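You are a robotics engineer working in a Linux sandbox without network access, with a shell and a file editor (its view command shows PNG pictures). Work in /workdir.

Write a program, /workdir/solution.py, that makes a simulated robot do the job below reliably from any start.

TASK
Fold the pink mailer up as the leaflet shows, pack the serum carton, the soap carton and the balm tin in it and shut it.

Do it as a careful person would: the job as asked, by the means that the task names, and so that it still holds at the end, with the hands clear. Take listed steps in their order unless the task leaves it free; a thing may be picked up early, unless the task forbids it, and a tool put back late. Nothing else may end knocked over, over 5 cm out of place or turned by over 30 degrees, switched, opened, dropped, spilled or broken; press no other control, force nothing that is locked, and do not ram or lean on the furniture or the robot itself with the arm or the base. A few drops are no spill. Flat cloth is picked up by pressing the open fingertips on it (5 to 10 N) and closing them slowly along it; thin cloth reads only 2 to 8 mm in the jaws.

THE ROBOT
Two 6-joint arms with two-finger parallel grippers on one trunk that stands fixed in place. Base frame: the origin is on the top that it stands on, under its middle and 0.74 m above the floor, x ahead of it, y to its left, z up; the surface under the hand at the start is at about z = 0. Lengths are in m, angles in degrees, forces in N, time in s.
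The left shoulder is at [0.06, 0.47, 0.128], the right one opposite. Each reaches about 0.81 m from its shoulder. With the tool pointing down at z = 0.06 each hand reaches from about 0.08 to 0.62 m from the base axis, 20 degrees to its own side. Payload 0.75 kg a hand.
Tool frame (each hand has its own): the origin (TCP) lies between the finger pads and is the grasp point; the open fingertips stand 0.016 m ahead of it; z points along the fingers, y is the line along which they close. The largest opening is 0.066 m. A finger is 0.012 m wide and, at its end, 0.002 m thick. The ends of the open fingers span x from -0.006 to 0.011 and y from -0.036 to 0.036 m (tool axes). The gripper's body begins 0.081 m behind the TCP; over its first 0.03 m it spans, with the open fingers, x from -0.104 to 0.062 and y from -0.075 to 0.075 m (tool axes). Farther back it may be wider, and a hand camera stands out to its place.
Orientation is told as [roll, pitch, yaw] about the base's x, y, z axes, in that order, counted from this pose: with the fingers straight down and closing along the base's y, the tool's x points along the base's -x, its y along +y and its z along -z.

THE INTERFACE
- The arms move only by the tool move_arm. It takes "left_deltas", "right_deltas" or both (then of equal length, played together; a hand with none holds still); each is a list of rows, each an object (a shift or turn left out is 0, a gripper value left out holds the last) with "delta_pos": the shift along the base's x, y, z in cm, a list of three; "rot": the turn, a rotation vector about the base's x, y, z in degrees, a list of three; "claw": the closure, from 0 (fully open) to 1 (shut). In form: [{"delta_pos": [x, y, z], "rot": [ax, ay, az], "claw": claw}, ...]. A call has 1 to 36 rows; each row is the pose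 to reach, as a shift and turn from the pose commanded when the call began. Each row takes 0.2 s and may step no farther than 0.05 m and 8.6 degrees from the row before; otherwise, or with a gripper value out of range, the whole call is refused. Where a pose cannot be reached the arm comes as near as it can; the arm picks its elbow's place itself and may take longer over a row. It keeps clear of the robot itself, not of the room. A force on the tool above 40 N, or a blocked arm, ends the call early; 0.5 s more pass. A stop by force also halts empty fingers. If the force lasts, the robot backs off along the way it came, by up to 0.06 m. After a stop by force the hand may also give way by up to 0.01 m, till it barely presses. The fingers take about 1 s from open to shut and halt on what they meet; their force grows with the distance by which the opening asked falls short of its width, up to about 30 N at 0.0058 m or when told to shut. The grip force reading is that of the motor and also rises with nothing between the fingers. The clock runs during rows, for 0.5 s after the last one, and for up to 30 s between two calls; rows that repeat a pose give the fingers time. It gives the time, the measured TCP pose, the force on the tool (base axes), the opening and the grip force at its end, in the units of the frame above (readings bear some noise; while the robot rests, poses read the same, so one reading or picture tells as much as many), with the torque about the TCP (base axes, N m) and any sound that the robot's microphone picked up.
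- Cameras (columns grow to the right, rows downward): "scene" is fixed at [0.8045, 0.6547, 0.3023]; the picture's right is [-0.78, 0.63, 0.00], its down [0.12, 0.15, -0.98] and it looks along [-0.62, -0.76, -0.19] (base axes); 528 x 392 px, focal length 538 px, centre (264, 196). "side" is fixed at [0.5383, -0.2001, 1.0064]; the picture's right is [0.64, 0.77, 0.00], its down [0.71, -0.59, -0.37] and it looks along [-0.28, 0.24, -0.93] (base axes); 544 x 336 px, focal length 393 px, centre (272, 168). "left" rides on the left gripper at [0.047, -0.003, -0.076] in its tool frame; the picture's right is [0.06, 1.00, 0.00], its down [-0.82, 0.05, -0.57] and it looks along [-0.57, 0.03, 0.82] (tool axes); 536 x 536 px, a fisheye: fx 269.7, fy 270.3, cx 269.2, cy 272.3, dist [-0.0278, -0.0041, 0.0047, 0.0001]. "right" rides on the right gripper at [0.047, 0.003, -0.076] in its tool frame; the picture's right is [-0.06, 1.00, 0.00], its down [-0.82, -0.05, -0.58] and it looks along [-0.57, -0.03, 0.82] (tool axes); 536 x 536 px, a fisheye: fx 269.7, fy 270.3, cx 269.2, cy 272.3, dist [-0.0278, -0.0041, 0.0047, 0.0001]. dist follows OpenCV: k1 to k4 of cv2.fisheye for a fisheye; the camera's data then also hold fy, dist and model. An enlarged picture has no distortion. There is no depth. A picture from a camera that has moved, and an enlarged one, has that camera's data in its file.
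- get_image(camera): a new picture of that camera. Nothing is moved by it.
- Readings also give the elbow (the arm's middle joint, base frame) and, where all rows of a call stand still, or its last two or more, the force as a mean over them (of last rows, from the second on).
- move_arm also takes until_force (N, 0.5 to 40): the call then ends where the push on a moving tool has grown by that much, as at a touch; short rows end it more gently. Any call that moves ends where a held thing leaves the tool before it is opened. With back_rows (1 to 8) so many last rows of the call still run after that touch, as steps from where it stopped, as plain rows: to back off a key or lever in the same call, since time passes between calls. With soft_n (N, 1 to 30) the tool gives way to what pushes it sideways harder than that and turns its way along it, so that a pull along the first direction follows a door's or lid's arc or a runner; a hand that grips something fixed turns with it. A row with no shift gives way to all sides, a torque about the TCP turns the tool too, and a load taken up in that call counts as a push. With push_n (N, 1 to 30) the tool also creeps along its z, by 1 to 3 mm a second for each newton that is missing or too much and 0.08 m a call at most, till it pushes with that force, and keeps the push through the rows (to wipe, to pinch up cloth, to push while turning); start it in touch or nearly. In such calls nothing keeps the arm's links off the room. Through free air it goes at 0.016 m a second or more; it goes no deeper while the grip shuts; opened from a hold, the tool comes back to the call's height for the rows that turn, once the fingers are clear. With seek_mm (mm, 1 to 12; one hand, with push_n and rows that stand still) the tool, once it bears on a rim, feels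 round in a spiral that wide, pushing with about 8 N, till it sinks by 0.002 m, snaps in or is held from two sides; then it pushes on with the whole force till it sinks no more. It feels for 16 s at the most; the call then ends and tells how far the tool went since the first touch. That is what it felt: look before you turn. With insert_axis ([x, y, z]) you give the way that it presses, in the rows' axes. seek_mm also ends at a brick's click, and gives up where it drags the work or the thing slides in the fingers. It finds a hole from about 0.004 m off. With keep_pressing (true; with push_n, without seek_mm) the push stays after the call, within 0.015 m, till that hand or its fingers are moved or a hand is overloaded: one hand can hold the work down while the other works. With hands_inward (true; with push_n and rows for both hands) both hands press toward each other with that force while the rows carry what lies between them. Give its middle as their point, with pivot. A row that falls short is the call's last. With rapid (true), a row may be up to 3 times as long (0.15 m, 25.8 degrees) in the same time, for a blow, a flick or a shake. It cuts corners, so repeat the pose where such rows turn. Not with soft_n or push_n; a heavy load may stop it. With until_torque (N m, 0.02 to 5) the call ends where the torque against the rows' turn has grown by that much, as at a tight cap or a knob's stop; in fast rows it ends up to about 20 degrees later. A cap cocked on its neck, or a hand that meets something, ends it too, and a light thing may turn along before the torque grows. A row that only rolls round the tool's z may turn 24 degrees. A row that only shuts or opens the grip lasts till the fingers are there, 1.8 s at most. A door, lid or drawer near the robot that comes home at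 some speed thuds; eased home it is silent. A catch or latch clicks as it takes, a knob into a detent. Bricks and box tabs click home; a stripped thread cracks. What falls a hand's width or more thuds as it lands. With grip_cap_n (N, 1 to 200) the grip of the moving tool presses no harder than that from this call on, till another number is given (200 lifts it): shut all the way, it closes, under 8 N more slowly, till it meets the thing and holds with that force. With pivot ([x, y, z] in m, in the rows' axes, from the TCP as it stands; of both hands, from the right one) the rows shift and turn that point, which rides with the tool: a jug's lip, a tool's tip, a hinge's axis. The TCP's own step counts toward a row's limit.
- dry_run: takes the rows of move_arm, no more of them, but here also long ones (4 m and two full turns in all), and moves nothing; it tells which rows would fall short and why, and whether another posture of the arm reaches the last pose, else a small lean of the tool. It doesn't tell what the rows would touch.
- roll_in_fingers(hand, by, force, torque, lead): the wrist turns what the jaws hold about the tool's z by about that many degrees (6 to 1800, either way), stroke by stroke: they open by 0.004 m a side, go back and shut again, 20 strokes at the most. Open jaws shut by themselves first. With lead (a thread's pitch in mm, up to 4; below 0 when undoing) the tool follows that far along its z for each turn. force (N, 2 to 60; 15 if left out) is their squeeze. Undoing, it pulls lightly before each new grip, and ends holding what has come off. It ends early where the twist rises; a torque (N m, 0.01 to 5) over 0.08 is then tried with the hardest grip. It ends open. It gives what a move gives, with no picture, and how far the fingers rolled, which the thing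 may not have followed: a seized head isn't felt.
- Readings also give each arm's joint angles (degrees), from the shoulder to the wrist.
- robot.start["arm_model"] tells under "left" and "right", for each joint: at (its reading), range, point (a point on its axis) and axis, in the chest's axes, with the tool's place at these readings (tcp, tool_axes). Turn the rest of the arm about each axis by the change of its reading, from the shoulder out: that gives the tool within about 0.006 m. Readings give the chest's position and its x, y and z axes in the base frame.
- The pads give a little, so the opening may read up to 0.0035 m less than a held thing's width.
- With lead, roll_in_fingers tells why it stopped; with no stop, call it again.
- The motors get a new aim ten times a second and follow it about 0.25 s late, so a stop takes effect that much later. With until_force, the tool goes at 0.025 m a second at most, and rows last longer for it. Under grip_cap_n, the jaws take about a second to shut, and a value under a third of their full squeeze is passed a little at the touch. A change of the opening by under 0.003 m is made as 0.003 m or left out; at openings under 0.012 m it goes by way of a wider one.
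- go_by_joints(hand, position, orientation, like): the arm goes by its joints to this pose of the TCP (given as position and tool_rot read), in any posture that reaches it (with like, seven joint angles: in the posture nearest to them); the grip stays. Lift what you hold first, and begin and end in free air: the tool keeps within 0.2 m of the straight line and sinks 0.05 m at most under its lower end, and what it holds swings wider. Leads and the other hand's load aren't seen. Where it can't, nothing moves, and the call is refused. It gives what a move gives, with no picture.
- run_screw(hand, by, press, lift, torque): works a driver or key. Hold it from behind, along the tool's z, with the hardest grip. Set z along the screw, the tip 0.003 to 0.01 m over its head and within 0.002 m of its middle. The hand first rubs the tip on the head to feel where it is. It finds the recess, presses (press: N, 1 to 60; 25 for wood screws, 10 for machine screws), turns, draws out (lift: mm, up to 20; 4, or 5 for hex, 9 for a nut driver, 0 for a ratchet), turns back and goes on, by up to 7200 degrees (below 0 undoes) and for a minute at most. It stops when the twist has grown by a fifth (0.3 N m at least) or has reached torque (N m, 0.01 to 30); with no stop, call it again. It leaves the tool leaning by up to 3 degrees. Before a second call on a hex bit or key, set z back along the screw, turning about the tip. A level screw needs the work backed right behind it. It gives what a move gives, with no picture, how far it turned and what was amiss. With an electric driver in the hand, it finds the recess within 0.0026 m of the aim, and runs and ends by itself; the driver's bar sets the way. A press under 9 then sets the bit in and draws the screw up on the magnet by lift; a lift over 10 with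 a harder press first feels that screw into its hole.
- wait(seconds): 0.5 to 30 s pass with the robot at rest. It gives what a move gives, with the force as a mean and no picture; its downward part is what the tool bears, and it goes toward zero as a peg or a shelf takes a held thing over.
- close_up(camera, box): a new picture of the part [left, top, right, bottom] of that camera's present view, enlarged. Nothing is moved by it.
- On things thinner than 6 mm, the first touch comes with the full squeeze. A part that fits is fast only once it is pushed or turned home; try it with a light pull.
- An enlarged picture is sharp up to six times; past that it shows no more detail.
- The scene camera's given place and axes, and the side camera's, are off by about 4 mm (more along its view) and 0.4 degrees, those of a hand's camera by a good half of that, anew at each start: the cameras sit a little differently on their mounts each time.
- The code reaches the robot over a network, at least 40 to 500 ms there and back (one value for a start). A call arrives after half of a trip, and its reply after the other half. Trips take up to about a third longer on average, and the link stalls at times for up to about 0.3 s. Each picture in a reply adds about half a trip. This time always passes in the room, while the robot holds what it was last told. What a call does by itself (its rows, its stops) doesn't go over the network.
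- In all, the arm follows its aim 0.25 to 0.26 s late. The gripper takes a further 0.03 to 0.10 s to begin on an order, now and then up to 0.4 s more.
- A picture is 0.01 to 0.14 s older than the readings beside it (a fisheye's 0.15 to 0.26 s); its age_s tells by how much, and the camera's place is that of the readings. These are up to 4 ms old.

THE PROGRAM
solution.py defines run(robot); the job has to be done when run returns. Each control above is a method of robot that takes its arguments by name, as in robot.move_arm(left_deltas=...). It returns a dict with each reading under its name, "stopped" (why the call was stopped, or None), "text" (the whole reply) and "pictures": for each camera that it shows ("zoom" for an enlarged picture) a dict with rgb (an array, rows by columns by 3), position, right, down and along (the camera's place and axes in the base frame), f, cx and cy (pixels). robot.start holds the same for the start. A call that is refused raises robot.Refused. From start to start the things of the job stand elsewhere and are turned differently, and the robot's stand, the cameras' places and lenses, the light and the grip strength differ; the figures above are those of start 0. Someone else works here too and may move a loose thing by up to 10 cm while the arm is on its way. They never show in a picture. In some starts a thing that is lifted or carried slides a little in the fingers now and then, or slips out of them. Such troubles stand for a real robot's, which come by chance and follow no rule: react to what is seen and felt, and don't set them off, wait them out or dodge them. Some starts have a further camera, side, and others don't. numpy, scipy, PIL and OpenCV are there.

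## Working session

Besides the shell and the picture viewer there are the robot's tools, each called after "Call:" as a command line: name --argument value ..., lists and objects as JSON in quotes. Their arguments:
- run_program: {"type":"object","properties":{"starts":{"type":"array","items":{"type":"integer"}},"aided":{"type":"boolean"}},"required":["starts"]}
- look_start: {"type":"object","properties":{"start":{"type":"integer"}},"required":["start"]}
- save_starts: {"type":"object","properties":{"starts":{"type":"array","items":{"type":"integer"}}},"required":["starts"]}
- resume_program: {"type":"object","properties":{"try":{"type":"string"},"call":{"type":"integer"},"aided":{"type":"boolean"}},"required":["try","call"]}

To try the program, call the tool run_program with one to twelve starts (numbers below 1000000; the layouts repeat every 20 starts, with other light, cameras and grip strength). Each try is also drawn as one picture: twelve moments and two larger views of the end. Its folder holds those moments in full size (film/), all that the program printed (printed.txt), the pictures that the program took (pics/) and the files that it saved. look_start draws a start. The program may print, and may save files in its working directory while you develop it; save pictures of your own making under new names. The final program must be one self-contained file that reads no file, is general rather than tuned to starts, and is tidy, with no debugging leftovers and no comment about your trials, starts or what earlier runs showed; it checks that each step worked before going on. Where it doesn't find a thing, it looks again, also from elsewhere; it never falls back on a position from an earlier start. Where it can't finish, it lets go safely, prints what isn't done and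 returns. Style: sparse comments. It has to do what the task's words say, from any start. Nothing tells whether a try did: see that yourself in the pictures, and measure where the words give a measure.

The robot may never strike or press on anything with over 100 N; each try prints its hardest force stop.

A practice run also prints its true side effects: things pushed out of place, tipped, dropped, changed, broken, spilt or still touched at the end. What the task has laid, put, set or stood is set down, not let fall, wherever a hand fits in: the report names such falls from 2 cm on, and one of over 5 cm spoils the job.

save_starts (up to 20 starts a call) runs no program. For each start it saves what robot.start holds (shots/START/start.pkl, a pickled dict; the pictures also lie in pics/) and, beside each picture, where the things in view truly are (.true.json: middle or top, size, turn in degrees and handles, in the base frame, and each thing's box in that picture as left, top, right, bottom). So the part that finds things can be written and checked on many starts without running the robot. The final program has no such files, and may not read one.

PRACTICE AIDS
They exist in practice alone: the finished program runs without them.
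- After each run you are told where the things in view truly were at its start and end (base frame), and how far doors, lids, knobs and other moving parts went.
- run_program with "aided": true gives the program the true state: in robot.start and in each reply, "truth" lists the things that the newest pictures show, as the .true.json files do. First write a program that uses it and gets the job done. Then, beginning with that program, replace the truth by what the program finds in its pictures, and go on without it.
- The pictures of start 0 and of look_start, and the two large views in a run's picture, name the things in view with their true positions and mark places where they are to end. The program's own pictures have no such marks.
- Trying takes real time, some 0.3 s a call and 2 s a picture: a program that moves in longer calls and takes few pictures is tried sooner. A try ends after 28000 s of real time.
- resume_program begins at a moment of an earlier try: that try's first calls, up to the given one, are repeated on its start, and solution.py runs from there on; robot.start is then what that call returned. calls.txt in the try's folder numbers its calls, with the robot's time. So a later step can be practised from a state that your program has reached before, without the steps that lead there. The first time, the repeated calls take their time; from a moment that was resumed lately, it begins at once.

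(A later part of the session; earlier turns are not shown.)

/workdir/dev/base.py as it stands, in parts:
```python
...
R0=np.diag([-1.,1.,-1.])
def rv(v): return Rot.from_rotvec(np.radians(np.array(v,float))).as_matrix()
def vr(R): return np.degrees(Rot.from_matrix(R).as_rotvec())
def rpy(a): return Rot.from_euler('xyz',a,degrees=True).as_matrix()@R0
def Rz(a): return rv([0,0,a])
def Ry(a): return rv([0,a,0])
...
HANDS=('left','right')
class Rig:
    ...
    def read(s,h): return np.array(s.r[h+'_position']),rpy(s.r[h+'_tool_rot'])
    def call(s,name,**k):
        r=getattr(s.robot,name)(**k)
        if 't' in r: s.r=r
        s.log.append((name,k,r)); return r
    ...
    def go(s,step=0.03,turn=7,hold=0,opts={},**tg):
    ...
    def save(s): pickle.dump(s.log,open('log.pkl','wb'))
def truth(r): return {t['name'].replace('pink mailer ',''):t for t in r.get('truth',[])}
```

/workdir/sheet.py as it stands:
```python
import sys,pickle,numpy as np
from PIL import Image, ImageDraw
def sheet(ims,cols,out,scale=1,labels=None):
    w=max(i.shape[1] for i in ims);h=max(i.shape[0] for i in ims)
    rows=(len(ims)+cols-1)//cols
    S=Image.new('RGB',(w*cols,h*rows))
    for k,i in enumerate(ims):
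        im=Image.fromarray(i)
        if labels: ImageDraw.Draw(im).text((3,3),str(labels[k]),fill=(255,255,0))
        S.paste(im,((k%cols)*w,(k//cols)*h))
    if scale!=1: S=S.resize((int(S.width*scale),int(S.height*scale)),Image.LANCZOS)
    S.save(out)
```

```bash
cd /workdir; cat > dev/model.py <<'E'
def _half(pts): return np.array(pts+[(u,-v) for u,v in pts[::-1]],float)
def _mir(pts,su,sv): return np.array(pts,float)*[su,sv]
_EAR=[(62.3,94.5),(62.3,146.3),(66.3,150.3),(102.4,150.3),(115.6,125.8),(118.2,94.5)]
_WING=[(-122.8,87.8),(-123.6,94.6),(-126.4,102.6),(-133.2,112.6),(-142,120.6),(-154,128.6),(-171.6,138.8),(-209.6,138.8),(-227.2,87.8)]
_INNER=[(56.4,165.5),(53.6,225.2),(42.4,225.2),(40.6,228),(21.8,228),(20,225.2),(-20,225.2),(-21.8,228),(-40.6,228),(-42.4,225.2),(-53.6,225.2),(-56.4,165.5)]
# name: (parent, hinge point, hinge axis, outline) in mm, on the flat blank
PANELS={'base':(None,None,None,_half([(59,98),(-59,98)])),
 'front':('base',(59,0),(0,-1),_half([(109.6,0.01),(111,5.5),(114.5,9),(120.3,10.7),(120.3,95),(59,95)])),
 'back':('base',(-59,0),(0,1),_half([(-59,95),(-119.7,95)])),
 'lid':('back',(-119.7,0),(0,1),_half([(-119.7,87.8),(-234,87.8)])),
 'tuck':('lid',(-234,0),(0,1),_half([(-234,82.4),(-269,82.4),(-277,81),(-283.3,76.5),(-287.7,70),(-289.2,62)]))}
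for _n,_s in (('+',1),('-',-1)):
    PANELS['fear'+_n]=('front',(0,94.5*_s),(_s,0),_mir(_EAR,1,_s))
    PANELS['bear'+_n]=('back',(0,94.5*_s),(_s,0),_mir(_EAR,-1,_s))
    PANELS['outer'+_n]=('base',(0,98*_s),(_s,0),_mir([(60.4,98),(60.4,159.5),(-60.4,159.5),(-60.4,98)],1,_s))
    PANELS['top'+_n]=('outer'+_n,(0,159.5*_s),(_s,0),_mir([(56.6,159.5),(56.4,165.5),(-56.4,165.5),(-56.6,159.5)],1,_s))
    PANELS['inner'+_n]=('top'+_n,(0,165.5*_s),(_s,0),_mir(_INNER,1,_s))
    PANELS['wing'+_n]=('lid',(0,87.8*_s),(_s,0),_mir(_WING,1,_s))
SLOTS=[_mir([(18.4,89.7),(43.6,89.7),(43.6,94.5),(18.4,94.5)],a,b) for a in (1,-1) for b in (1,-1)]
TH=0.003
def frames(q,base=None):
    out={}
    for n,(par,pt,ax,_) in PANELS.items():
        if par is None: out[n]=base if base is not None else (np.zeros(3),np.eye(3)); continue
        p,R=out[par]; h=np.array([pt[0]*1e-3,pt[1]*1e-3,TH/2]); Q=rv(np.array([ax[0],ax[1],0.])*q.get(n,0.))
        out[n]=(p+R@(h-Q@h),R@Q)
    return out
def project(c,P):
    d=np.asarray(P)-c['position']; x,y,z=d@c['right'],d@c['down'],d@c['along']
    if c.get('model')=='fisheye':
        r=np.hypot(x,y)+1e-12; t=np.arctan2(r,z); k=c['dist']; t2=t*t
        s=t*(1+t2*(k[0]+t2*(k[1]+t2*(k[2]+t2*k[3]))))/r
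        return np.stack([c['cx']+c['f']*x*s,c['cy']+c['fy']*y*s],-1)
    z=np.maximum(z,1e-3)
    return np.stack([c['cx']+c['f']*x/z,c['cy']+c['f']*y/z],-1)
def rays(c,uv):
    uv=np.asarray(uv,float); x=(uv[...,0]-c['cx'])/c['f']; y=(uv[...,1]-c['cy'])/c.get('fy',c['f']); z=np.ones_like(x)
    if c.get('model')=='fisheye':
        r=np.hypot(x,y)+1e-12; t=r.copy(); k=c['dist']
        for _ in range(6):
            t2=t*t; t=r/(1+t2*(k[0]+t2*(k[1]+t2*(k[2]+t2*k[3]))))
        x,y,z=x/r*np.sin(t),y/r*np.sin(t),np.cos(t)
    d=x[...,None]*c['right']+y[...,None]*c['down']+z[...,None]*c['along']
    return d/np.linalg.norm(d,axis=-1,keepdims=True)
def moved(c,dp,dR):
    c=dict(c); c['position']=c['position']+dp
    for k in ('right','down','along'): c[k]=dR@c[k]
    return c
E
cat > dev/tools.py <<'E'
import sys,glob,json,os
from PIL import Image, ImageDraw
from scipy.optimize import least_squares
from scipy import ndimage as ndi
_d=os.path.dirname(os.path.abspath(__file__))
for _f in ('base.py','model.py'): exec(open(_d+'/'+_f).read())
sys.path.insert(0,_d+'/..')
from sheet import sheet
np.set_printoptions(suppress=True,linewidth=200,precision=2)
def load(pat):
    f=sorted(glob.glob('/workdir/runs/'+pat+'/log.pkl'))[-1]; return pickle.load(open(f,'rb'))
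def dense(P,step=4.):
    out=[]
    for a,b in zip(P,np.roll(P,-1,0)):
        n=max(1,int(np.linalg.norm(b-a)/step)); out+=[a+(b-a)*k/n for k in range(n)]
    return np.array(out)
def overlay(c,base,q={},scale=1,gain=1.0):
    im=cv2.resize(np.clip(c['rgb']*gain,0,255).astype(np.uint8),None,fx=scale,fy=scale,interpolation=cv2.INTER_CUBIC)
    F=frames(q,base)
    for n,P in [(n,v[3]) for n,v in PANELS.items()]+[('base',s) for s in SLOTS]:
        P=dense(P); X=F[n][0]+np.c_[P*1e-3,np.full(len(P),TH)]@F[n][1].T
        uv=project(c,X)*scale-0.5
        if np.abs(uv).max()<5000: cv2.polylines(im,[np.round(uv*16).astype(np.int32)],True,(0,255,0),1,cv2.LINE_AA,4)
    return im
def true_base(T):
    ang=[];pts=[]
    c=np.array(T['pink mailer']['centre'])[:2]; a=np.radians(T['pink mailer']['yaw']-90)
    loc={'front wall':(59,0),'back wall':(-59,0),'left outer wall':(0,-98),'right outer wall':(0,98),'left wall top':(0,-159.5),'right wall top':(0,159.5),'left inner wall':(0,-165.5),'right inner wall':(0,165.5)}
    A=[(0,0)]+[loc[k] for k in loc if k in T]; B=[c]+[T[k]['pivot'][:2] for k in loc if k in T]
    A=np.array(A)*1e-3;B=np.array(B)
    s=least_squares(lambda x:np.r_[(A@Rz(np.degrees(x[2]))[:2,:2].T+x[:2]-B).ravel(),(x[2]-a)*0.05],[*c,a]).x
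    return np.array([s[0],s[1],0]),Rz(np.degrees(s[2]))
E
cat > dev/cal1.py <<'E'
from tools import *
def pinkness(rgb):
    f=cv2.GaussianBlur(rgb.astype(np.float32),(0,0),0.7)+8
    return (f[...,0]-f[...,1])/(f[...,0]+f[...,1])+0.5*np.minimum(0,(f[...,2]-f[...,1])/(f[...,2]+f[...,1]))*2
def outline():
    S=8;m=np.zeros((460*S,500*S),np.uint8)
    for n,v in PANELS.items(): cv2.fillPoly(m,[np.round(((v[3]+[310,250])*S)[:,::-1]).astype(np.int32)],1)
    P=[];N=[]
    for poly,hole in [(v[3],0) for v in PANELS.values()]:
        for a,b in zip(poly,np.roll(poly,-1,0)):
            L=np.linalg.norm(b-a)
            if L<6: continue
            t=(b-a)/L;nn=np.array([t[1],-t[0]])
            for s in np.arange(3,L-2,5):
                p=a+t*s
                at=lambda x:m[int((x[0]+310)*S),int((x[1]+250)*S)]
                for sg in (1,-1):
                    if not at(p+sg*nn*1) and not at(p+sg*nn*6) and at(p-sg*nn*1): P.append(p);N.append(sg*nn)
    return np.array(P)*1e-3,np.array(N)
OP,ON=outline()
def fitcam(c,base,x0=np.zeros(6)):
    pk=pinkness(c['rgb']); lum=c['rgb'].astype(np.float32).mean(2)
    X=base[0]+np.c_[OP,np.full(len(OP),TH)]@base[1].T; Nw=np.c_[ON,np.zeros(len(ON))]@base[1].T
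    cam=lambda x:moved(c,x[:3]*1e-3,rv(x[3:]))
    x=x0.copy()
    for W in (25,18,10,6,4,3):
        uv=project(cam(x),X); t=project(cam(x),X+np.cross(Nw,[0,0,1])*1e-3)-uv; n=np.c_[t[:,1],-t[:,0]]; n/=np.linalg.norm(n,axis=1)[:,None]
        n*=np.sign(((project(cam(x),X+Nw*1e-3)-uv)*n).sum(1))[:,None]
        s=np.arange(-W-3,W+3.01,0.5); Q=uv[:,None]+n[:,None]*s[None,:,None]-0.5
        v=ndi.map_coordinates(pk,[Q[...,1],Q[...,0]],order=1,cval=np.nan); l=ndi.map_coordinates(lum,[Q[...,1],Q[...,0]],order=1,cval=0)
        g=np.nan_to_num(v[:,:-4]-v[:,4:]); g[:,:4]=0;g[:,-4:]=0; k=g.argmax(1); i=np.arange(len(k))
        ok=(g[i,k]>0.04)&(l[i,np.minimum(k+8,len(s)-1)]>0.55*l[i,np.maximum(k-4,0)])&(np.hypot(uv[:,0]-c['cx'],uv[:,1]-c['cy'])<285)
        k=np.clip(k,1,g.shape[1]-2); den=g[i,k-1]-2*g[i,k]+g[i,k+1]; off=s[k+2]+0.25*(g[i,k-1]-g[i,k+1])/np.where(den==0,1,den)
        tg=uv+n*off[:,None]
        r=least_squares(lambda x:np.r_[((project(cam(x),X[ok])-tg[ok])*n[ok]).sum(1),x[:3]/20,x[3:]/6],x,loss='cauchy',f_scale=W/6)
        x=r.x
    return x,cam(x),ok.sum(),np.median(np.abs(r.fun))
if __name__=='__main__':
  allr=[]
  for st in (4,2,1):
    L=load(f'004_start{st}'); T={}
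    for _,_,r in L: T.update(truth(r))
    base=true_base(T); ims=[]
    for nm,k,r in L:
        if 't' in r: last=r
        if nm=='get_image':
            h=k['camera'];c=r['pictures'][h]
            x,cc,n,m=fitcam(c,base)
            p=np.array(last[h+'_position']);R=rpy(last[h+'_tool_rot'])
            dp=x[:3]+1000*((rv(x[3:])-np.eye(3))@(p-c['position']))
            allr.append((st,h,last,c,x,n,m))
            if st==4 or len(ims) in (0,2,7,9,17,19): print(st,h,np.array(last[h+'_tool_rot']).round(),'cam',x.round(1),'tcp',dp.round(1),'rot_tool',(R.T@x[3:]).round(1),n,round(m,2))
            ims.append(overlay(cc,base))
    sheet([ims[i] for i in (0,2,7,9,10,14,17,19)],4,f'/workdir/v/cal{st}.png',0.8)
  pickle.dump(allr,open('/workdir/v/cal.pkl','wb'))
E
cd dev; python3 cal1.py
```

```text
4 right [-0.  0.  0.] cam [ 5.8 -3.6  3.5 -2.   1.3 -1.3] tcp [ 4.  -7.3  2.6] rot_tool [2.  1.3 1.3] 148 0.22
4 right [-0.  0.  0.] cam [ 5.8 -4.3  3.3 -1.9  1.5 -1.2] tcp [ 3.7 -7.8  2.3] rot_tool [1.9 1.5 1.2] 147 0.2
4 right [0. 0. 0.] cam [ 4.5 -3.9  3.1 -1.8  1.1 -1.2] tcp [ 3.  -7.3  2.3] rot_tool [1.8 1.1 1.2] 94 0.16
4 right [0. 0. 0.] cam [ 6.  -3.5  3.1 -2.   1.5 -1.2] tcp [ 3.9 -7.   2. ] rot_tool [1.9 1.5 1.2] 136 0.18
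4 right [0. 0. 0.] cam [ 5.9 -4.1  3.3 -1.8  1.5 -1.1] tcp [ 3.7 -7.4  2.2] rot_tool [1.8 1.6 1.1] 116 0.23
4 right [0. 0. 0.] cam [ 5.9 -3.9  3.7 -1.9  1.4 -1.2] tcp [ 3.9 -7.4  2.6] rot_tool [1.9 1.5 1.2] 149 0.24
4 right [ 1.  1. 44.] cam [ 6.2 -2.9  4.1 -1.9  1.  -1.1] tcp [ 5.4 -6.1  2.5] rot_tool [0.7 2.  1.2] 133 0.19
4 right [ 2.  1. 89.] cam [ 5.5 -1.1  4.1 -1.9  0.6 -1.1] tcp [ 5.5 -3.6  2.6] rot_tool [-0.6  1.8  1.1] 136 0.15
4 right [ -0.  -1. -44.] cam [ 4.  -4.2  1.8 -1.8  1.5 -1.2] tcp [ 1.3 -7.2  2.2] rot_tool [ 2.3 -0.2  1.2] 126 0.2
4 right [  0.  -2. -90.] cam [ 2.7 -4.4  0.5 -1.4  1.5 -1.2] tcp [-0.2 -6.2  1.8] rot_tool [ 1.5 -1.4  1.1] 132 0.14
4 right [ 0. 25. -1.] cam [ 5.9 -3.4  3.7 -2.   1.8 -0.2] tcp [ 3.2 -6.6  3.5] rot_tool [1.8 1.7 1.1] 185 0.2
4 right [ -0. -25.   1.] cam [ 5.9 -4.6  2.3 -1.3  0.4 -2.1] tcp [ 5.5 -8.4  1.9] rot_tool [2.1 0.4 1.3] 103 0.13
4 right [26. -0. -0.] cam [ 3.7 -2.6  2.3 -1.3  2.2 -0.1] tcp [ 1.1 -4.2 -0.2] rot_tool [1.3 2.  1. ] 102 0.17
4 right [-25.   0.   0.] cam [ 7.4 -3.8  6.3 -1.6  0.8 -1.7] tcp [ 5.4 -7.   6.6] rot_tool [1.6 1.5 1.2] 103 0.19
4 right [  0.  28. -90.] cam [ 0.3 -1.5 -0.4 -0.3  2.6  0.2] tcp [-3.6 -1.9 -0.1] rot_tool [ 2.4 -0.2  1. ] 222 0.19
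4 right [   0.   28. -122.] cam [ 2.1 -1.8 -2.3 -0.7  1.9 -0.7] tcp [-0.9 -2.7 -2.1] rot_tool [ 0.8 -1.6  1.2] 208 0.21
4 right [   0.   29. -123.] cam [ 2.3 -1.3 -2.  -0.4  1.8 -0.6] tcp [-0.5 -1.9 -1.8] rot_tool [ 0.9 -1.3  1.2] 213 0.17
4 left [ 1. -0. -0.] cam [4.2 5.9 0.6 0.6 1.5 1.7] tcp [ 2.1  8.  -0.5] rot_tool [-0.6  1.5 -1.7] 129 0.25
4 left [ 1. -0. -0.] cam [5.6 6.2 0.6 0.5 1.8 1.7] tcp [ 3.1  8.3 -0.8] rot_tool [-0.5  1.8 -1.7] 132 0.2
4 left [1. 0. 0.] cam [4.4 3.6 1.5 0.6 1.6 2.3] tcp [2.2 6.2 0.3] rot_tool [-0.6  1.6 -2.3] 92 0.19
4 left [ 1. -0. -0.] cam [5.  5.  1.1 0.6 1.6 1.8] tcp [ 2.7  7.2 -0.2] rot_tool [-0.6  1.7 -1.8] 127 0.25
4 left [ 0. -0. -0.] cam [5.8 5.3 0.9 0.6 1.7 2. ] tcp [ 3.4  7.7 -0.3] rot_tool [-0.6  1.7 -2. ] 123 0.23
4 left [ 1. -0.  0.] cam [5.4 5.2 1.4 0.6 1.7 1.7] tcp [3.  7.4 0. ] rot_tool [-0.6  1.7 -1.7] 130 0.19
4 left [ 2. -2. 45.] cam [3.6 6.1 0.6 0.5 1.3 2.2] tcp [0.4 7.8 0.2] rot_tool [-1.3  0.7 -2.1] 108 0.19
4 left [ 0. -3. 90.] cam [ 3.3  5.9 -0.6  0.7  1.3  2.4] tcp [-0.5  6.6  0.1] rot_tool [-1.4 -0.7 -2.4] 121 0.26
4 left [ -0.   0. -41.] cam [5.3 4.3 1.8 0.8 1.7 1.9] tcp [4.1 6.6 0.3] rot_tool [ 0.5  1.8 -1.9] 177 0.22
4 left [ -0.   1. -57.] cam [5.3 3.1 0.3 1.  1.7 2. ] tcp [ 4.3  5.3 -1.1] rot_tool [ 0.9  1.7 -1.9] 195 0.25
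4 left [ -0.   2. -54.] cam [5.4 3.1 2.7 1.1 1.7 1.7] tcp [4.1 5.4 1.3] rot_tool [ 0.8  1.8 -1.7] 190 0.23
4 left [ 43. -24. -65.] cam [ 5.4  4.1 -1.2 -0.5  1.   2.8] tcp [ 6.6  7.7 -2.2] rot_tool [-0.2  2.  -2.3] 75 0.14
4 left [ 37.  -6. -60.] cam [ 7.6  3.2  0.4 -0.4  1.1  2.4] tcp [ 7.4  5.7 -0.7] rot_tool [ 0.9  1.7 -1.9] 114 0.28
4 left [  4. -46. -44.] cam [6.  2.7 0.7 0.1 1.9 3. ] tcp [ 8.2  6.4 -1.7] rot_tool [-1.3  1.7 -2.9] 131 0.17
4 left [ -1. -10.  42.] cam [8.2 5.7 1.1 0.5 1.9 2.6] tcp [4.  8.2 0.1] rot_tool [-2.1  1.  -2.3] 121 0.21
4 left [  -3.   -9. -117.] cam [3.7 3.2 0.4 1.3 1.6 1.6] tcp [3.2 4.  0.1] rot_tool [ 1.8  0.3 -1.9] 208 0.26
4 left [ 15. -34. -34.] cam [ 4.9  4.1 -0.7 -0.2  1.5  2.6] tcp [ 5.1  7.6 -2.7] rot_tool [-0.7  1.8 -2.3] 118 0.14
2 right [-0.  0.  0.] cam [ 1.2 -3.3  3.3  3.3  3.2 -3.3] tcp [-3.2 -1.4  0.7] rot_tool [-3.3  3.2  3.3] 169 0.17
2 right [-0.  0.  0.] cam [ 0.6 -3.7  2.7  3.3  2.6 -3.7] tcp [-3.1 -2.1  0.5] rot_tool [-3.3  2.6  3.7] 87 0.12
2 right [ 2.  0. 89.] cam [-4.8 -2.6 -1.6  3.   3.7 -3.6] tcp [-6.5  1.4  1. ] rot_tool [-3.8 -3.1  3.5] 109 0.15
2 right [  0.  -2. -90.] cam [-0.8 -7.3  1.7  2.5  3.5 -4. ] tcp [-8.7 -3.5 -0. ] rot_tool [3.6 2.5 3.9] 131 0.17
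2 left [ 0. -0. -0.] cam [ -0.1   3.5 -20.4   6.6  -0.    0.7] tcp [ -0.2  12.4 -19.5] rot_tool [-6.6  0.  -0.6] 116 0.18
2 left [1. 0. 0.] cam [ 5.2 -5.1 10.9  1.3 -3.1 -0.2] tcp [ 9.2 -3.7 13.6] rot_tool [-1.3 -3.1  0.2] 103 0.17
1 right [-0.  0.  0.] cam [ 0.7  4.4 -1.8 -4.9 -4.2  3.2] tcp [6.3 1.  2.2] rot_tool [ 4.9 -4.2 -3.2] 129 0.1
1 right [-0.  0.  0.] cam [-0.8  4.8 -1.7 -4.9 -4.3  3.6] tcp [4.9 1.8 2.4] rot_tool [ 4.9 -4.3 -3.6] 101 0.1
1 right [ 2.  0. 89.] cam [ 2.1  4.1  4.5 -3.7 -4.8  3.7] tcp [ 5.7 -0.6  1.8] rot_tool [ 4.9  3.8 -3.5] 112 0.11
1 right [  0.  -2. -90.] cam [ 1.6  4.5 -1.7 -4.6 -3.5  4.3] tcp [ 9.8 -1.   2.5] rot_tool [-3.6 -4.6 -4.2] 123 0.11
1 left [ 0.  0. -0.] cam [-4.8 -2.8  2.6  0.1 -2.   2. ] tcp [-2.4 -1.1  4.3] rot_tool [-0.1 -2.  -2. ] 142 0.15
1 left [1. 1. 0.] cam [-4.1 -3.6  2.8  0.4 -2.2  1.2] tcp [-1.4 -2.   4.6] rot_tool [-0.4 -2.1 -1.3] 95 0.2
```

View /workdir/v/cal4.png

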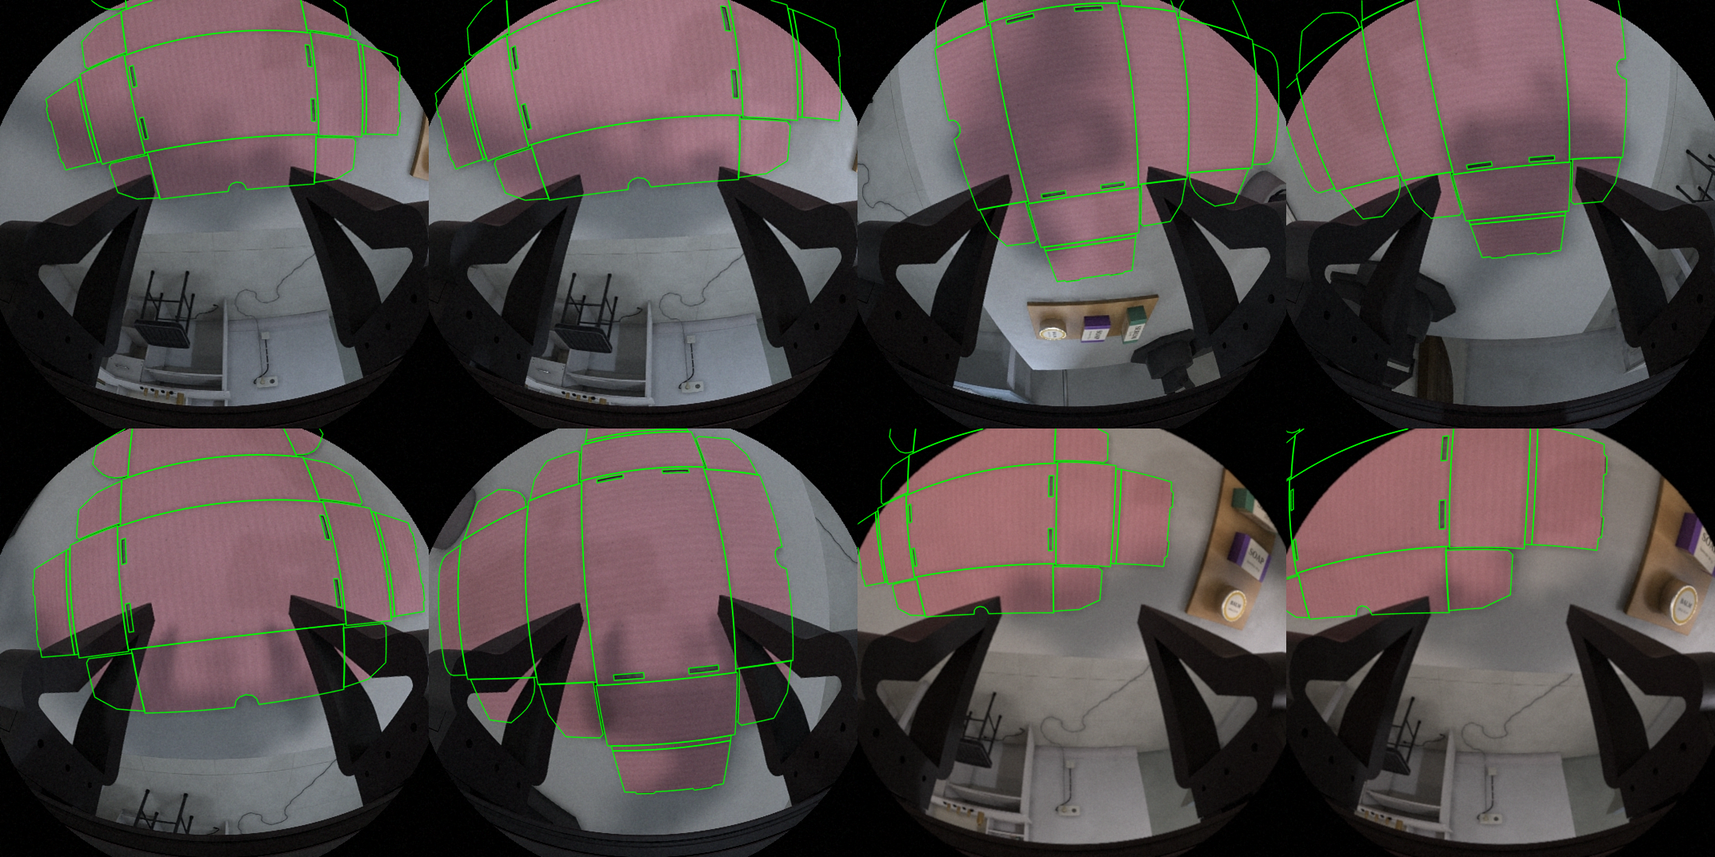

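```bash
cd /workdir; cat > dev/kin.py <<'E'
SIDE={'left':1,'right':-1}
UPPER=np.hypot(0.05955,0.3); BEND=np.degrees(np.arctan2(0.05955,0.3)); FORE=0.3; HAND=0.1998
def _r(i,a):
    c,s=np.cos(np.radians(a)),np.sin(np.radians(a)); R=np.eye(3); j,k=(i+1)%3,(i+2)%3
    R[j,j]=R[k,k]=c; R[k,j]=s; R[j,k]=-s
    return R
def chain(h,q):
    m=-SIDE[h]; p=np.array([0.06,0.47*SIDE[h],0.128]); P=[p,p]
    R=_r(2,m*q[0]); A=[np.array([0,0,m*1.]),R[:,1]]
    R=R@_r(1,q[1]); p=p+R@[0.05955,0,0.3]; P+=[p,p]; A.append(R[:,1])
    R=R@_r(1,q[2]); p=p+R[:,2]*FORE; A.append(m*R[:,2]); P+=[p,p]
    R=R@_r(2,m*q[3]); A.append(R[:,1]); R=R@_r(1,q[4]); A.append(m*R[:,2])
    R=R@_r(2,m*q[5])
    return p+R[:,2]*HAND,R,np.array(P),np.array(A)
def fk(h,q): return chain(h,q)[:2]
def ik(h,p,R,near=None):
    m=-SIDE[h]; w=p-R[:,2]*HAND-[0.06,0.47*SIDE[h],0.128]
    a=np.degrees(np.arctan2(w[1],w[0])); r=np.hypot(w[0],w[1]); d=np.hypot(r,w[2])
    e=np.degrees(np.arccos(np.clip((d*d-UPPER**2-FORE**2)/(2*UPPER*FORE),-1,1)))
    s=np.degrees(np.arctan2(r,w[2])-np.arctan2(FORE*np.sin(np.radians(e)),UPPER+FORE*np.cos(np.radians(e))))
    W=(_r(2,a)@_r(1,s+e)).T@R
    q4,q5,q6=np.degrees([np.arctan2(W[1,2],W[0,2]),np.arccos(np.clip(W[2,2],-1,1)),np.arctan2(W[2,1],-W[2,0])])
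    return np.array([m*a,s-BEND,e+BEND,m*q4,q5,m*q6]),d
def joints(r,h):
    q=r[h+'_joint angles']; return np.array(q[:2]+q[3:],float)
E
sed -i "s/('base.py','model.py')/('base.py','model.py','kin.py')/" dev/tools.py
cat > dev/cal2.py <<'E'
from tools import *
A=pickle.load(open('/workdir/v/cal.pkl','rb'))
def grav(h,q):
    p,R,P,Ax=chain(h,q)
    ms=[((P[1]+P[2])/2,0.8,2),((P[2]+P[4])/2,0.75,3),(P[4]+R[:,2]*0.1+R[:,0]*-0.02,0.8,6)]
    return np.array([sum(np.cross(c-P[j],[0,0,-9.8*m])@Ax[j] for c,m,n in ms if j<n) for j in range(6)])
for st in (4,2,1):
  for h in HANDS:
    D=[a for a in A if a[0]==st and a[1]==h and a[6]<0.3]
    e=[]
    for a in D:
        p,R=fk(h,joints(a[2],h)); e.append(np.r_[1000*(p-a[2][h+'_position']),vr(R@rpy(a[2][h+'_tool_rot']).T)])
    if st==4: print('fk err',np.mean(e,0),np.std(e,0))
    Q=[ik(h,np.array(a[2][h+'_position']),rpy(a[2][h+'_tool_rot']))[0] for a in D]; G=[grav(h,q) for q in Q]
    for mode in (0,1):
      def res(x,raw=False):
        out=[]
        for a,q,g in zip(D,Q,G):
            p,R=fk(h,q); c=a[3]; loc=R.T@(c['position']-p)
            p2,R2=fk(h,q+x[:6]+mode*g*x[12:18])
            cp=p2+R2@(loc+x[6:9]*1e-3); dR=R2@rv(x[9:12])@R.T
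            er=vr(rv(a[4][3:])@dR.T); ep=a[4][:3]-1000*(cp-c['position'])
            out.append(np.r_[ep+np.cross(np.radians(er),c['along']*200*0+[0,0,-200]),er*3])
        if raw: return np.array(out)
        return np.r_[np.ravel(out),x[:6]/5,x[6:9]/3,x[9:12]/0.3,x[12:]/2]
      r=least_squares(res,np.zeros(18),loss='soft_l1'); o=res(r.x,True)
      print(st,h,len(D),'dq',r.x[:6],'mount',r.x[6:12],'comp',r.x[12:] if mode else '','mad',1.5*np.median(np.abs(o),0)/[1,1,1,3,3,3])
E
cd dev; python3 cal2.py
```

```text
fk err [ 0.07  0.05 -0.06  0.01  0.02 -0.02] [0.26 0.18 0.3  0.05 0.05 0.04]
4 left 17 dq [-0.81 -0.05 -0.07  1.08  1.41  1.43] mount [-1.63  1.22  0.94  0.06  0.14 -0.01] comp  mad [0.29 0.25 0.69 0.18 0.18 0.16]
4 left 17 dq [-0.82 -0.14  0.18  1.11  1.35  1.41] mount [-1.46  1.22  0.51  0.06  0.15 -0.01] comp [-0.    0.01 -0.06 -0.17 -0.16 -0.91] mad [0.3  0.2  0.67 0.18 0.15 0.17]
fk err [-0.02 -0.02 -0.15 -0.01  0.02  0.04] [0.32 0.2  0.26 0.06 0.05 0.05]
4 right 17 dq [-0.45  0.59 -1.34 -0.12  2.63  0.79] mount [-2.63 -2.22  0.08  0.36  0.26  0.01] comp  mad [0.52 0.37 0.69 0.2  0.23 0.11]
4 right 17 dq [-0.46  1.33 -1.27 -0.14  2.48  0.79] mount [-2.15 -2.34 -0.89  0.37  0.35  0.02] comp [ 0.   -0.11 -0.02 -0.59 -0.04  0.33] mad [0.43 0.59 0.39 0.18 0.22 0.09]
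2 left 17 dq [ 0.13  1.21 -1.65 -3.07  3.12 -0.28] mount [ 1.95 -2.82  0.46  0.13 -0.12  0.02] comp  mad [1.81 1.85 1.32 0.22 0.26 0.13]
2 left 17 dq [-0.02  0.37  2.16 -2.74  2.71 -0.32] mount [ 2.85 -2.98 -2.13  0.15 -0.26  0.02] comp [ 0.    0.11 -0.99 -0.99  0.71  1.81] mad [1.37 2.38 2.11 0.3  0.41 0.11]
2 right 17 dq [-1.69 -1.41  1.79  4.9  -1.01  0.85] mount [-1.76  0.    2.03  0.   -0.42  0.  ] comp  mad [0.48 0.19 0.63 0.12 0.11 0.04]
2 right 17 dq [-1.7  -2.41  2.36  4.94 -1.08  0.84] mount [-1.69  0.11  1.82  0.04 -0.48  0.  ] comp [ 0.    0.15 -0.14 -0.03 -0.22  0.26] mad [0.43 0.35 0.35 0.14 0.13 0.04]
1 left 17 dq [ 0.82  0.02 -0.51 -1.86 -0.25  2.02] mount [ 1.09  0.85 -2.38  0.03 -0.02 -0.02] comp  mad [0.33 0.55 0.41 0.13 0.18 0.06]
1 left 17 dq [ 0.83  0.13 -0.48 -1.83 -0.25  2.05] mount [ 1.03  0.99 -2.73  0.04 -0.03 -0.02] comp [ 0.   -0.01 -0.02 -0.16  0.2   0.99] mad [0.28 0.54 0.38 0.12 0.18 0.08]
1 right 17 dq [ 1.97  1.24 -1.58 -6.04  1.3  -0.36] mount [ 0.05  1.46 -2.43  0.3  -0.15 -0.01] comp  mad [0.39 0.72 0.58 0.12 0.15 0.09]
1 right 17 dq [ 1.94  2.43 -1.78 -6.04  1.13 -0.37] mount [ 0.33  1.49 -3.54  0.3  -0.01 -0.01] comp [ 0.   -0.18  0.07 -0.67 -0.48  0.13] mad [0.34 0.53 0.26 0.05 0.06 0.09]
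```

```bash
cd /workdir; cat > dev/e2.py <<'E'
def ori(az,lean,spin=0): return Rz(az)@Ry(-lean)@Rz(spin)@R0
def run(robot):
    g=Rig(robot); rng=np.random.default_rng(2)
    for h in HANDS:
        p=np.array([0.28,SIDE[h]*0.25,0.2])
        r=g.call('go_by_joints',hand=h,position=list(p),orientation=[0,0,0]); g.cmd[h]=(p,R0)
        print(r['t'],r[h+'_position'],r[h+'_tool_rot'])
    r=robot.dry_run(right_deltas=[{'delta_pos':[0,0,0]},{'delta_pos':[40,0,0]}]); print({k:v for k,v in r.items() if k!='truth'})
    D=[]
    for i in range(70):
        tg={}
        for h in HANDS:
            while True:
                if i%7==0:
                    p=np.array([rng.uniform(0.2,0.38),SIDE[h]*rng.uniform(0.1,0.25),rng.uniform(0.11,0.2)]); R=ori(-90*SIDE[h]+rng.uniform(-70,70),rng.uniform(0,45),rng.uniform(-90,90))
                else:
                    s=[0,0.02,0.01,0.004,0.002,0.002,0.006][i%7]; p=g.cmd[h][0]+rng.normal(size=3)*s/1.7; R=g.cmd[h][1]
                q,d=ik(h,p,R)
                if d<0.58 and abs(q[5])<150 and 25<q[4]<120 and abs(q[3])<80: break
            tg[h]=[(p,R)]
        prev=dict(g.cmd); g.go(**tg,step=0.02)
        for h in HANDS: D.append((h,prev[h],g.cmd[h],g.read(h),g.r[h+'_wrist_force']))
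    pickle.dump(D,open('track.pkl','wb'))
    h='right'
    g.go(right=[(np.array([0.33,-0.25,0.15]),R0,1),(np.array([0.33,-0.40,0.10]),R0,1),(np.array([0.33,-0.40,0.025]),R0,1)])
    for z in list(np.arange(0.022,-0.012,-0.004))+[-0.002,0.006,0.014,0.022]:
        g.go(right=[(np.array([0.33,-0.40,z]),R0)],hold=1)
        print(round(z,3),g.r['right_position'],g.r['right_tool_rot'],g.r['right_wrist_force'],g.r['right_grip_width'])
    g.save()
E
./mk base.py kin.py e2.py
```

```text
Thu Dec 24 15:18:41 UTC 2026
```

Call:
run_program --starts '[4]'

```text
start 4: the program ran to its end; ended at 105 s after 87 calls; force stops 6, the hardest at 61 N; side effects: none; picture: runs/005_start4/film.png
truly, at the start (base frame, m): pink mailer middle [0.277, -0.128, 0.002], turned 93.0 degrees; serum carton middle [0.198, 0.23, 0.024], turned 88.0 degrees; pink mailer inside top [0.273, -0.128, 0.003], turned 93.0 degrees; soap carton middle [0.268, 0.228, 0.02], turned 81.0 degrees; balm tin middle [0.341, 0.213, 0.02], turned 85.0 degrees; pink mailer right outer wall middle [0.27, 0.001, 0.002], turned to -0.0 degrees (shut 90.0, open 0.0); pink mailer right front ear middle [0.358, -0.001, 0.002], turned to -0.0 degrees (shut 90.0, open 0.0); pink mailer front wall middle [0.366, -0.122, 0.002], turned to 0.0 degrees (shut 90.0, open 0.0); pink mailer right wall top middle [0.268, 0.035, 0.002], turned to 0.0 degrees (shut 90.0, open 0.0); pink mailer right back ear middle [0.182, -0.012, 0.002], turned to 0.0 degrees (shut 90.0, open 0.0); pink mailer back wall middle [0.188, -0.133, 0.002], turned to -0.0 degrees (shut 90.0, open 0.0); pink mailer right inner wall middle [0.266, 0.068, 0.002], turned to 0.0 degrees (shut 90.0, open 0.0); order board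 middle [0.27, 0.224, 0.005], turned 85.0 degrees; pink mailer left outer wall middle [0.285, -0.256, 0.002], turned to -0.0 degrees (shut 90.0, open 0.0); pink mailer right lid wing middle [0.093, -0.029, 0.002], turned to 0.0 degrees (shut 90.0, open 0.0); pink mailer left front ear middle [0.373, -0.243, 0.002], turned to -0.0 degrees (shut 90.0, open 0.0)
truly, at the end (base frame, m): pink mailer middle [0.277, -0.128, 0.002], turned 93.0 degrees; serum carton middle [0.198, 0.23, 0.024], turned 88.0 degrees; pink mailer inside top [0.273, -0.128, 0.003], turned 93.0 degrees; soap carton middle [0.268, 0.228, 0.02], turned 81.0 degrees; balm tin middle [0.341, 0.213, 0.02], turned 85.0 degrees; pink mailer left inner wall middle [0.289, -0.323, 0.002], turned to 0.0 degrees (shut 90.0, open 0.0); pink mailer left wall top middle [0.287, -0.29, 0.002], turned to 0.0 degrees (shut 90.0, open 0.0); pink mailer left outer wall middle [0.285, -0.256, 0.002], turned to -0.0 degrees (shut 90.0, open 0.0); pink mailer left front ear middle [0.373, -0.243, 0.002], turned to -0.0 degrees (shut 90.0, open 0.0); order board middle [0.27, 0.224, 0.005], turned 85.0 degrees; pink mailer left back ear middle [0.196, -0.254, 0.002], turned to 0.0 degrees (shut 90.0, open 0.0); pink mailer right inner wall middle [0.266, 0.068, 0.002], turned to 0.0 degrees (shut 90.0, open 0.0); pink mailer right wall top middle [0.268, 0.035, 0.002], turned to 0.0 degrees (shut 90.0, open 0.0); pink mailer right outer wall middle [0.27, 0.001, 0.002], turned to -0.0 degrees (shut 90.0, open 0.0); pink mailer right back ear middle [0.182, -0.012, 0.002], turned to 0.0 degrees (shut 90.0, open 0.0); pink mailer left lid wing middle [0.106, -0.248, 0.002], turned to 0.0 degrees (shut 90.0, open 0.0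)
truly, parts that move: pink mailer right outer wall turns from 90 (shut) to 0 (open) degrees: -0 at the start, -0 to -0 on the way, -0 at the end; pink mailer right front ear turns from 90 (shut) to 0 (open) degrees: -0 at the start, -0 to -0 on the way, -0 at the end; pink mailer front wall turns from 90 (shut) to 0 (open) degrees: 0 at the start, 0 to 0 on the way, 0 at the end; pink mailer right wall top turns from 90 (shut) to 0 (open) degrees: 0 at the start, 0 to 0 on the way, 0 at the end; pink mailer right back ear turns from 90 (shut) to 0 (open) degrees: 0 at the start, 0 to 0 on the way, 0 at the end; pink mailer back wall turns from 90 (shut) to 0 (open) degrees: -0 at the start, -0 to -0 on the way, -0 at the end; pink mailer right inner wall turns from 90 (shut) to 0 (open) degrees: 0 at the start, 0 to 0 on the way, 0 at the end; pink mailer left outer wall turns from 90 (shut) to 0 (open) degrees: -0 at the start, -0 to -0 on the way, -0 at the end
1.1 [0.2816, 0.2498, 0.1937] [0.9, 1.0, -0.3]
2.8 [0.2806, -0.2488, 0.194] [-0.9, 0.8, 0.1]
{'stopped': None, 'text': 'right hand would fall short: row 2 (row 2: the arm is stretched; short by 0.125 m and 0.0 degrees; no clear posture reaches the last pose from here)', 'right hand would fall short': 'row 2 (row 2: the arm is stretched; short by 0.125 m and 0.0 degrees; no clear posture reaches the last pose from here)', 'pictures': {}}
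0.022 [0.3281, -0.3997, 0.0214] [-0.1, 0.2, -0.1] [-0.5, -0.8, 1.1] 0.0
0.018 [0.3288, -0.3996, 0.0175] [-0.1, 0.2, -0.1] [0.1, 0.3, 0.3] 0.0
0.014 [0.3284, -0.3999, 0.0159] [-0.1, 0.2, -0.1] [-3.2, 0.4, 13.7] 0.0
0.01 [0.3284, -0.4, 0.0158] [-0.1, 0.1, -0.1] [-7.0, -0.5, 24.3] 0.0
STOP 95.8 stopped in row 2 (right hand): the force on the tool passed its limit at 41 N (the readings are from after the stop); the commanded pose is now the measured one
0.006 [0.3286, -0.4004, 0.0163] [0.2, 0.1, -0.4] [0.3, -0.2, 2.9] 0.0
STOP 97.2 stopped in row 2 (right hand): the force on the tool passed its limit at 45 N (the readings are from after the stop); the commanded pose is now the measured one
0.002 [0.3287, -0.4003, 0.0162] [0.1, 0.0, -0.1] [-1.0, -1.3, 4.6] 0.0
STOP 98.3 stopped in row 2 (right hand): the force on the tool passed its limit at 46 N (the readings are from after the stop); the commanded pose is now the measured one
-0.002 [0.3286, -0.4003, 0.0162] [0.1, -0.1, -0.1] [-0.9, -0.7, 6.0] 0.0
STOP 99.3 stopped in row 2 (right hand): the force on the tool passed its limit at 59 N (the readings are from after the stop); the commanded pose is now the measured one
-0.006 [0.3287, -0.4003, 0.0162] [0.1, 0.1, -0.1] [-1.0, 0.1, 6.2] 0.0
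STOP 100.3 stopped in row 2 (right hand): the force on the tool passed its limit at 47 N (the readings are from after the stop); the commanded pose is now the measured one
-0.01 [0.3286, -0.4003, 0.0162] [0.1, 0.0, -0.1] [-0.8, 0.3, 6.7] 0.0
STOP 101.4 stopped in row 2 (right hand): the force on the tool passed its limit at 61 N (the readings are from after the stop); the commanded pose is now the measured one
-0.002 [0.3286, -0.4003, 0.0162] [0.1, -0.2, -0.1] [0.1, 0.5, 7.6] 0.0
0.006 [0.3286, -0.4004, 0.0155] [0.1, -0.2, -0.1] [-15.1, -3.5, 34.0] 0.0
0.014 [0.3286, -0.4004, 0.0159] [0.1, -0.2, -0.1] [-5.5, -0.9, 14.4] 0.0
0.022 [0.3256, -0.4013, 0.0164] [-0.2, 0.8, 0.0] [-0.6, 0.8, -1.3] 0.0
```

```bash
cd /workdir; head -5 runs/005_start4/printed.txt | cut -c1-900; cat > dev/an2.py <<'E'
from tools import *
D=pickle.load(open('/workdir/runs/005_start4/track.pkl','rb'))
import cal2g
for h in HANDS:
    d=[x for x in D if x[0]==h]
    qp=np.array([ik(h,*x[1])[0] for x in d]);qc=np.array([ik(h,*x[2])[0] for x in d]);qr=np.array([ik(h,*x[3])[0] for x in d])
    G=np.array([cal2g.grav(h,q) for q in qc])
    e=qr-qc; mv=qc-qp
    print(h,'pos err',np.array([x[3][0]-x[2][0] for x in d]).std(0)*1000)
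    for j in range(6):
        def sim(x):
            out=[];pr=None
            for i in range(len(d)):
                c=qc[i,j]+x[0]+x[1]*G[i,j]; w=abs(x[2])+x[3]*abs(G[i,j])
                pr=c if i==0 else qr[i-1,j]
                out.append(np.clip(pr,c-w,c+w)-qr[i,j])
            return np.array(out)
        r=least_squares(sim,[0,0,0.2,0],loss='soft_l1',f_scale=0.05); print(j,r.x.round(3),'rms',r.fun.std().round(3),'raw',e[:,j].std().round(3),'G',G[:,j].min().round(2),G[:,j].max().round(2))
E
sed -n '1p;3,6p' dev/cal2.py > dev/cal2g.py; cd dev; python3 an2.py
```

```text
1.1 [0.2816, 0.2498, 0.1937] [0.9, 1.0, -0.3]
2.8 [0.2806, -0.2488, 0.194] [-0.9, 0.8, 0.1]
{'stopped': None, 'text': 'right hand would fall short: row 2 (row 2: the arm is stretched; short by 0.125 m and 0.0 degrees; no clear posture reaches the last pose from here)', 'right hand would fall short': 'row 2 (row 2: the arm is stretched; short by 0.125 m and 0.0 degrees; no clear posture reaches the last pose from here)', 'pictures': {}}
0.022 [0.3281, -0.3997, 0.0214] [-0.1, 0.2, -0.1] [-0.5, -0.8, 1.1] 0.0
0.018 [0.3288, -0.3996, 0.0175] [-0.1, 0.2, -0.1] [0.1, 0.3, 0.3] 0.0
left pos err [1.73 1.57 2.65]
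0 [-0.01  0.    0.26  0.  ] rms 0.127 raw 0.24 G 0.0 0.0
1 [0.18 0.12 0.24 0.06] rms 0.133 raw 0.43 G 1.77 6.03
2 [-0.71  0.39  0.3   0.06] rms 0.115 raw 0.457 G 3.04 3.77
3 [-0.04  0.44  0.07  0.72] rms 0.162 raw 0.288 G -0.53 0.0
4 [-0.05  0.09  0.13  0.17] rms 0.146 raw 0.199 G -0.2 0.49
5 [ 0.11 -1.71  0.18  2.5 ] rms 0.199 raw 0.359 G -0.07 0.09
right pos err [2.15 1.96 2.66]
0 [-0.02  0.    0.25  0.  ] rms 0.108 raw 0.238 G 0.0 0.0
1 [0.03 0.15 0.16 0.08] rms 0.102 raw 0.456 G 3.47 5.43
2 [ 1.02 -0.09  0.96 -0.11] rms 0.174 raw 0.493 G 3.31 3.65
3 [ 0.11  0.7   0.23 -0.15] rms 0.14 raw 0.227 G -0.44 0.03
4 [-0.05  0.52  0.1   0.58] rms 0.11 raw 0.226 G -0.04 0.36
5 [ 0.01  0.93  0.67 -6.65] rms 0.219 raw 0.357 G -0.05 0.06
```

```bash
cd /workdir; cat > dev/an2.py <<'E'
from tools import *
import cal2g
D=pickle.load(open('/workdir/runs/005_start4/track.pkl','rb'))
im=Image.new('RGB',(1800,900),'white');dr=ImageDraw.Draw(im)
for hi,h in enumerate(HANDS):
    d=[x for x in D if x[0]==h]
    qp=np.array([ik(h,*x[1])[0] for x in d]);qc=np.array([ik(h,*x[2])[0] for x in d]);qr=np.array([ik(h,*x[3])[0] for x in d])
    G=np.array([cal2g.grav(h,q) for q in qc])
    e=qr-qc; pull=qc[1:]-qr[:-1]; mv=qr[1:]-qr[:-1]
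    for j in range(6):
        ox,oy=150+300*j,225+450*hi
        dr.line([(ox-140,oy),(ox+140,oy)],fill='gray');dr.line([(ox,oy-200),(ox,oy+200)],fill='gray')
        for t in (-1,-.5,.5,1): dr.line([(ox-5,oy-150*t),(ox+5,oy-150*t)],fill='gray')
        for a,b,g in zip(mv[:,j],e[1:,j],G[1:,j]):
            x=ox+np.arcsinh(a*3)*25;y=oy-b*150;t=(g-G[:,j].min())/(np.ptp(G[:,j])+1e-9)
            dr.ellipse([x-2,y-2,x+2,y+2],fill=(int(255*t),0,int(255*(1-t))))
im.save('/workdir/v/a.png')
E
cd dev; python3 an2.py
```

```text
(no output)
```

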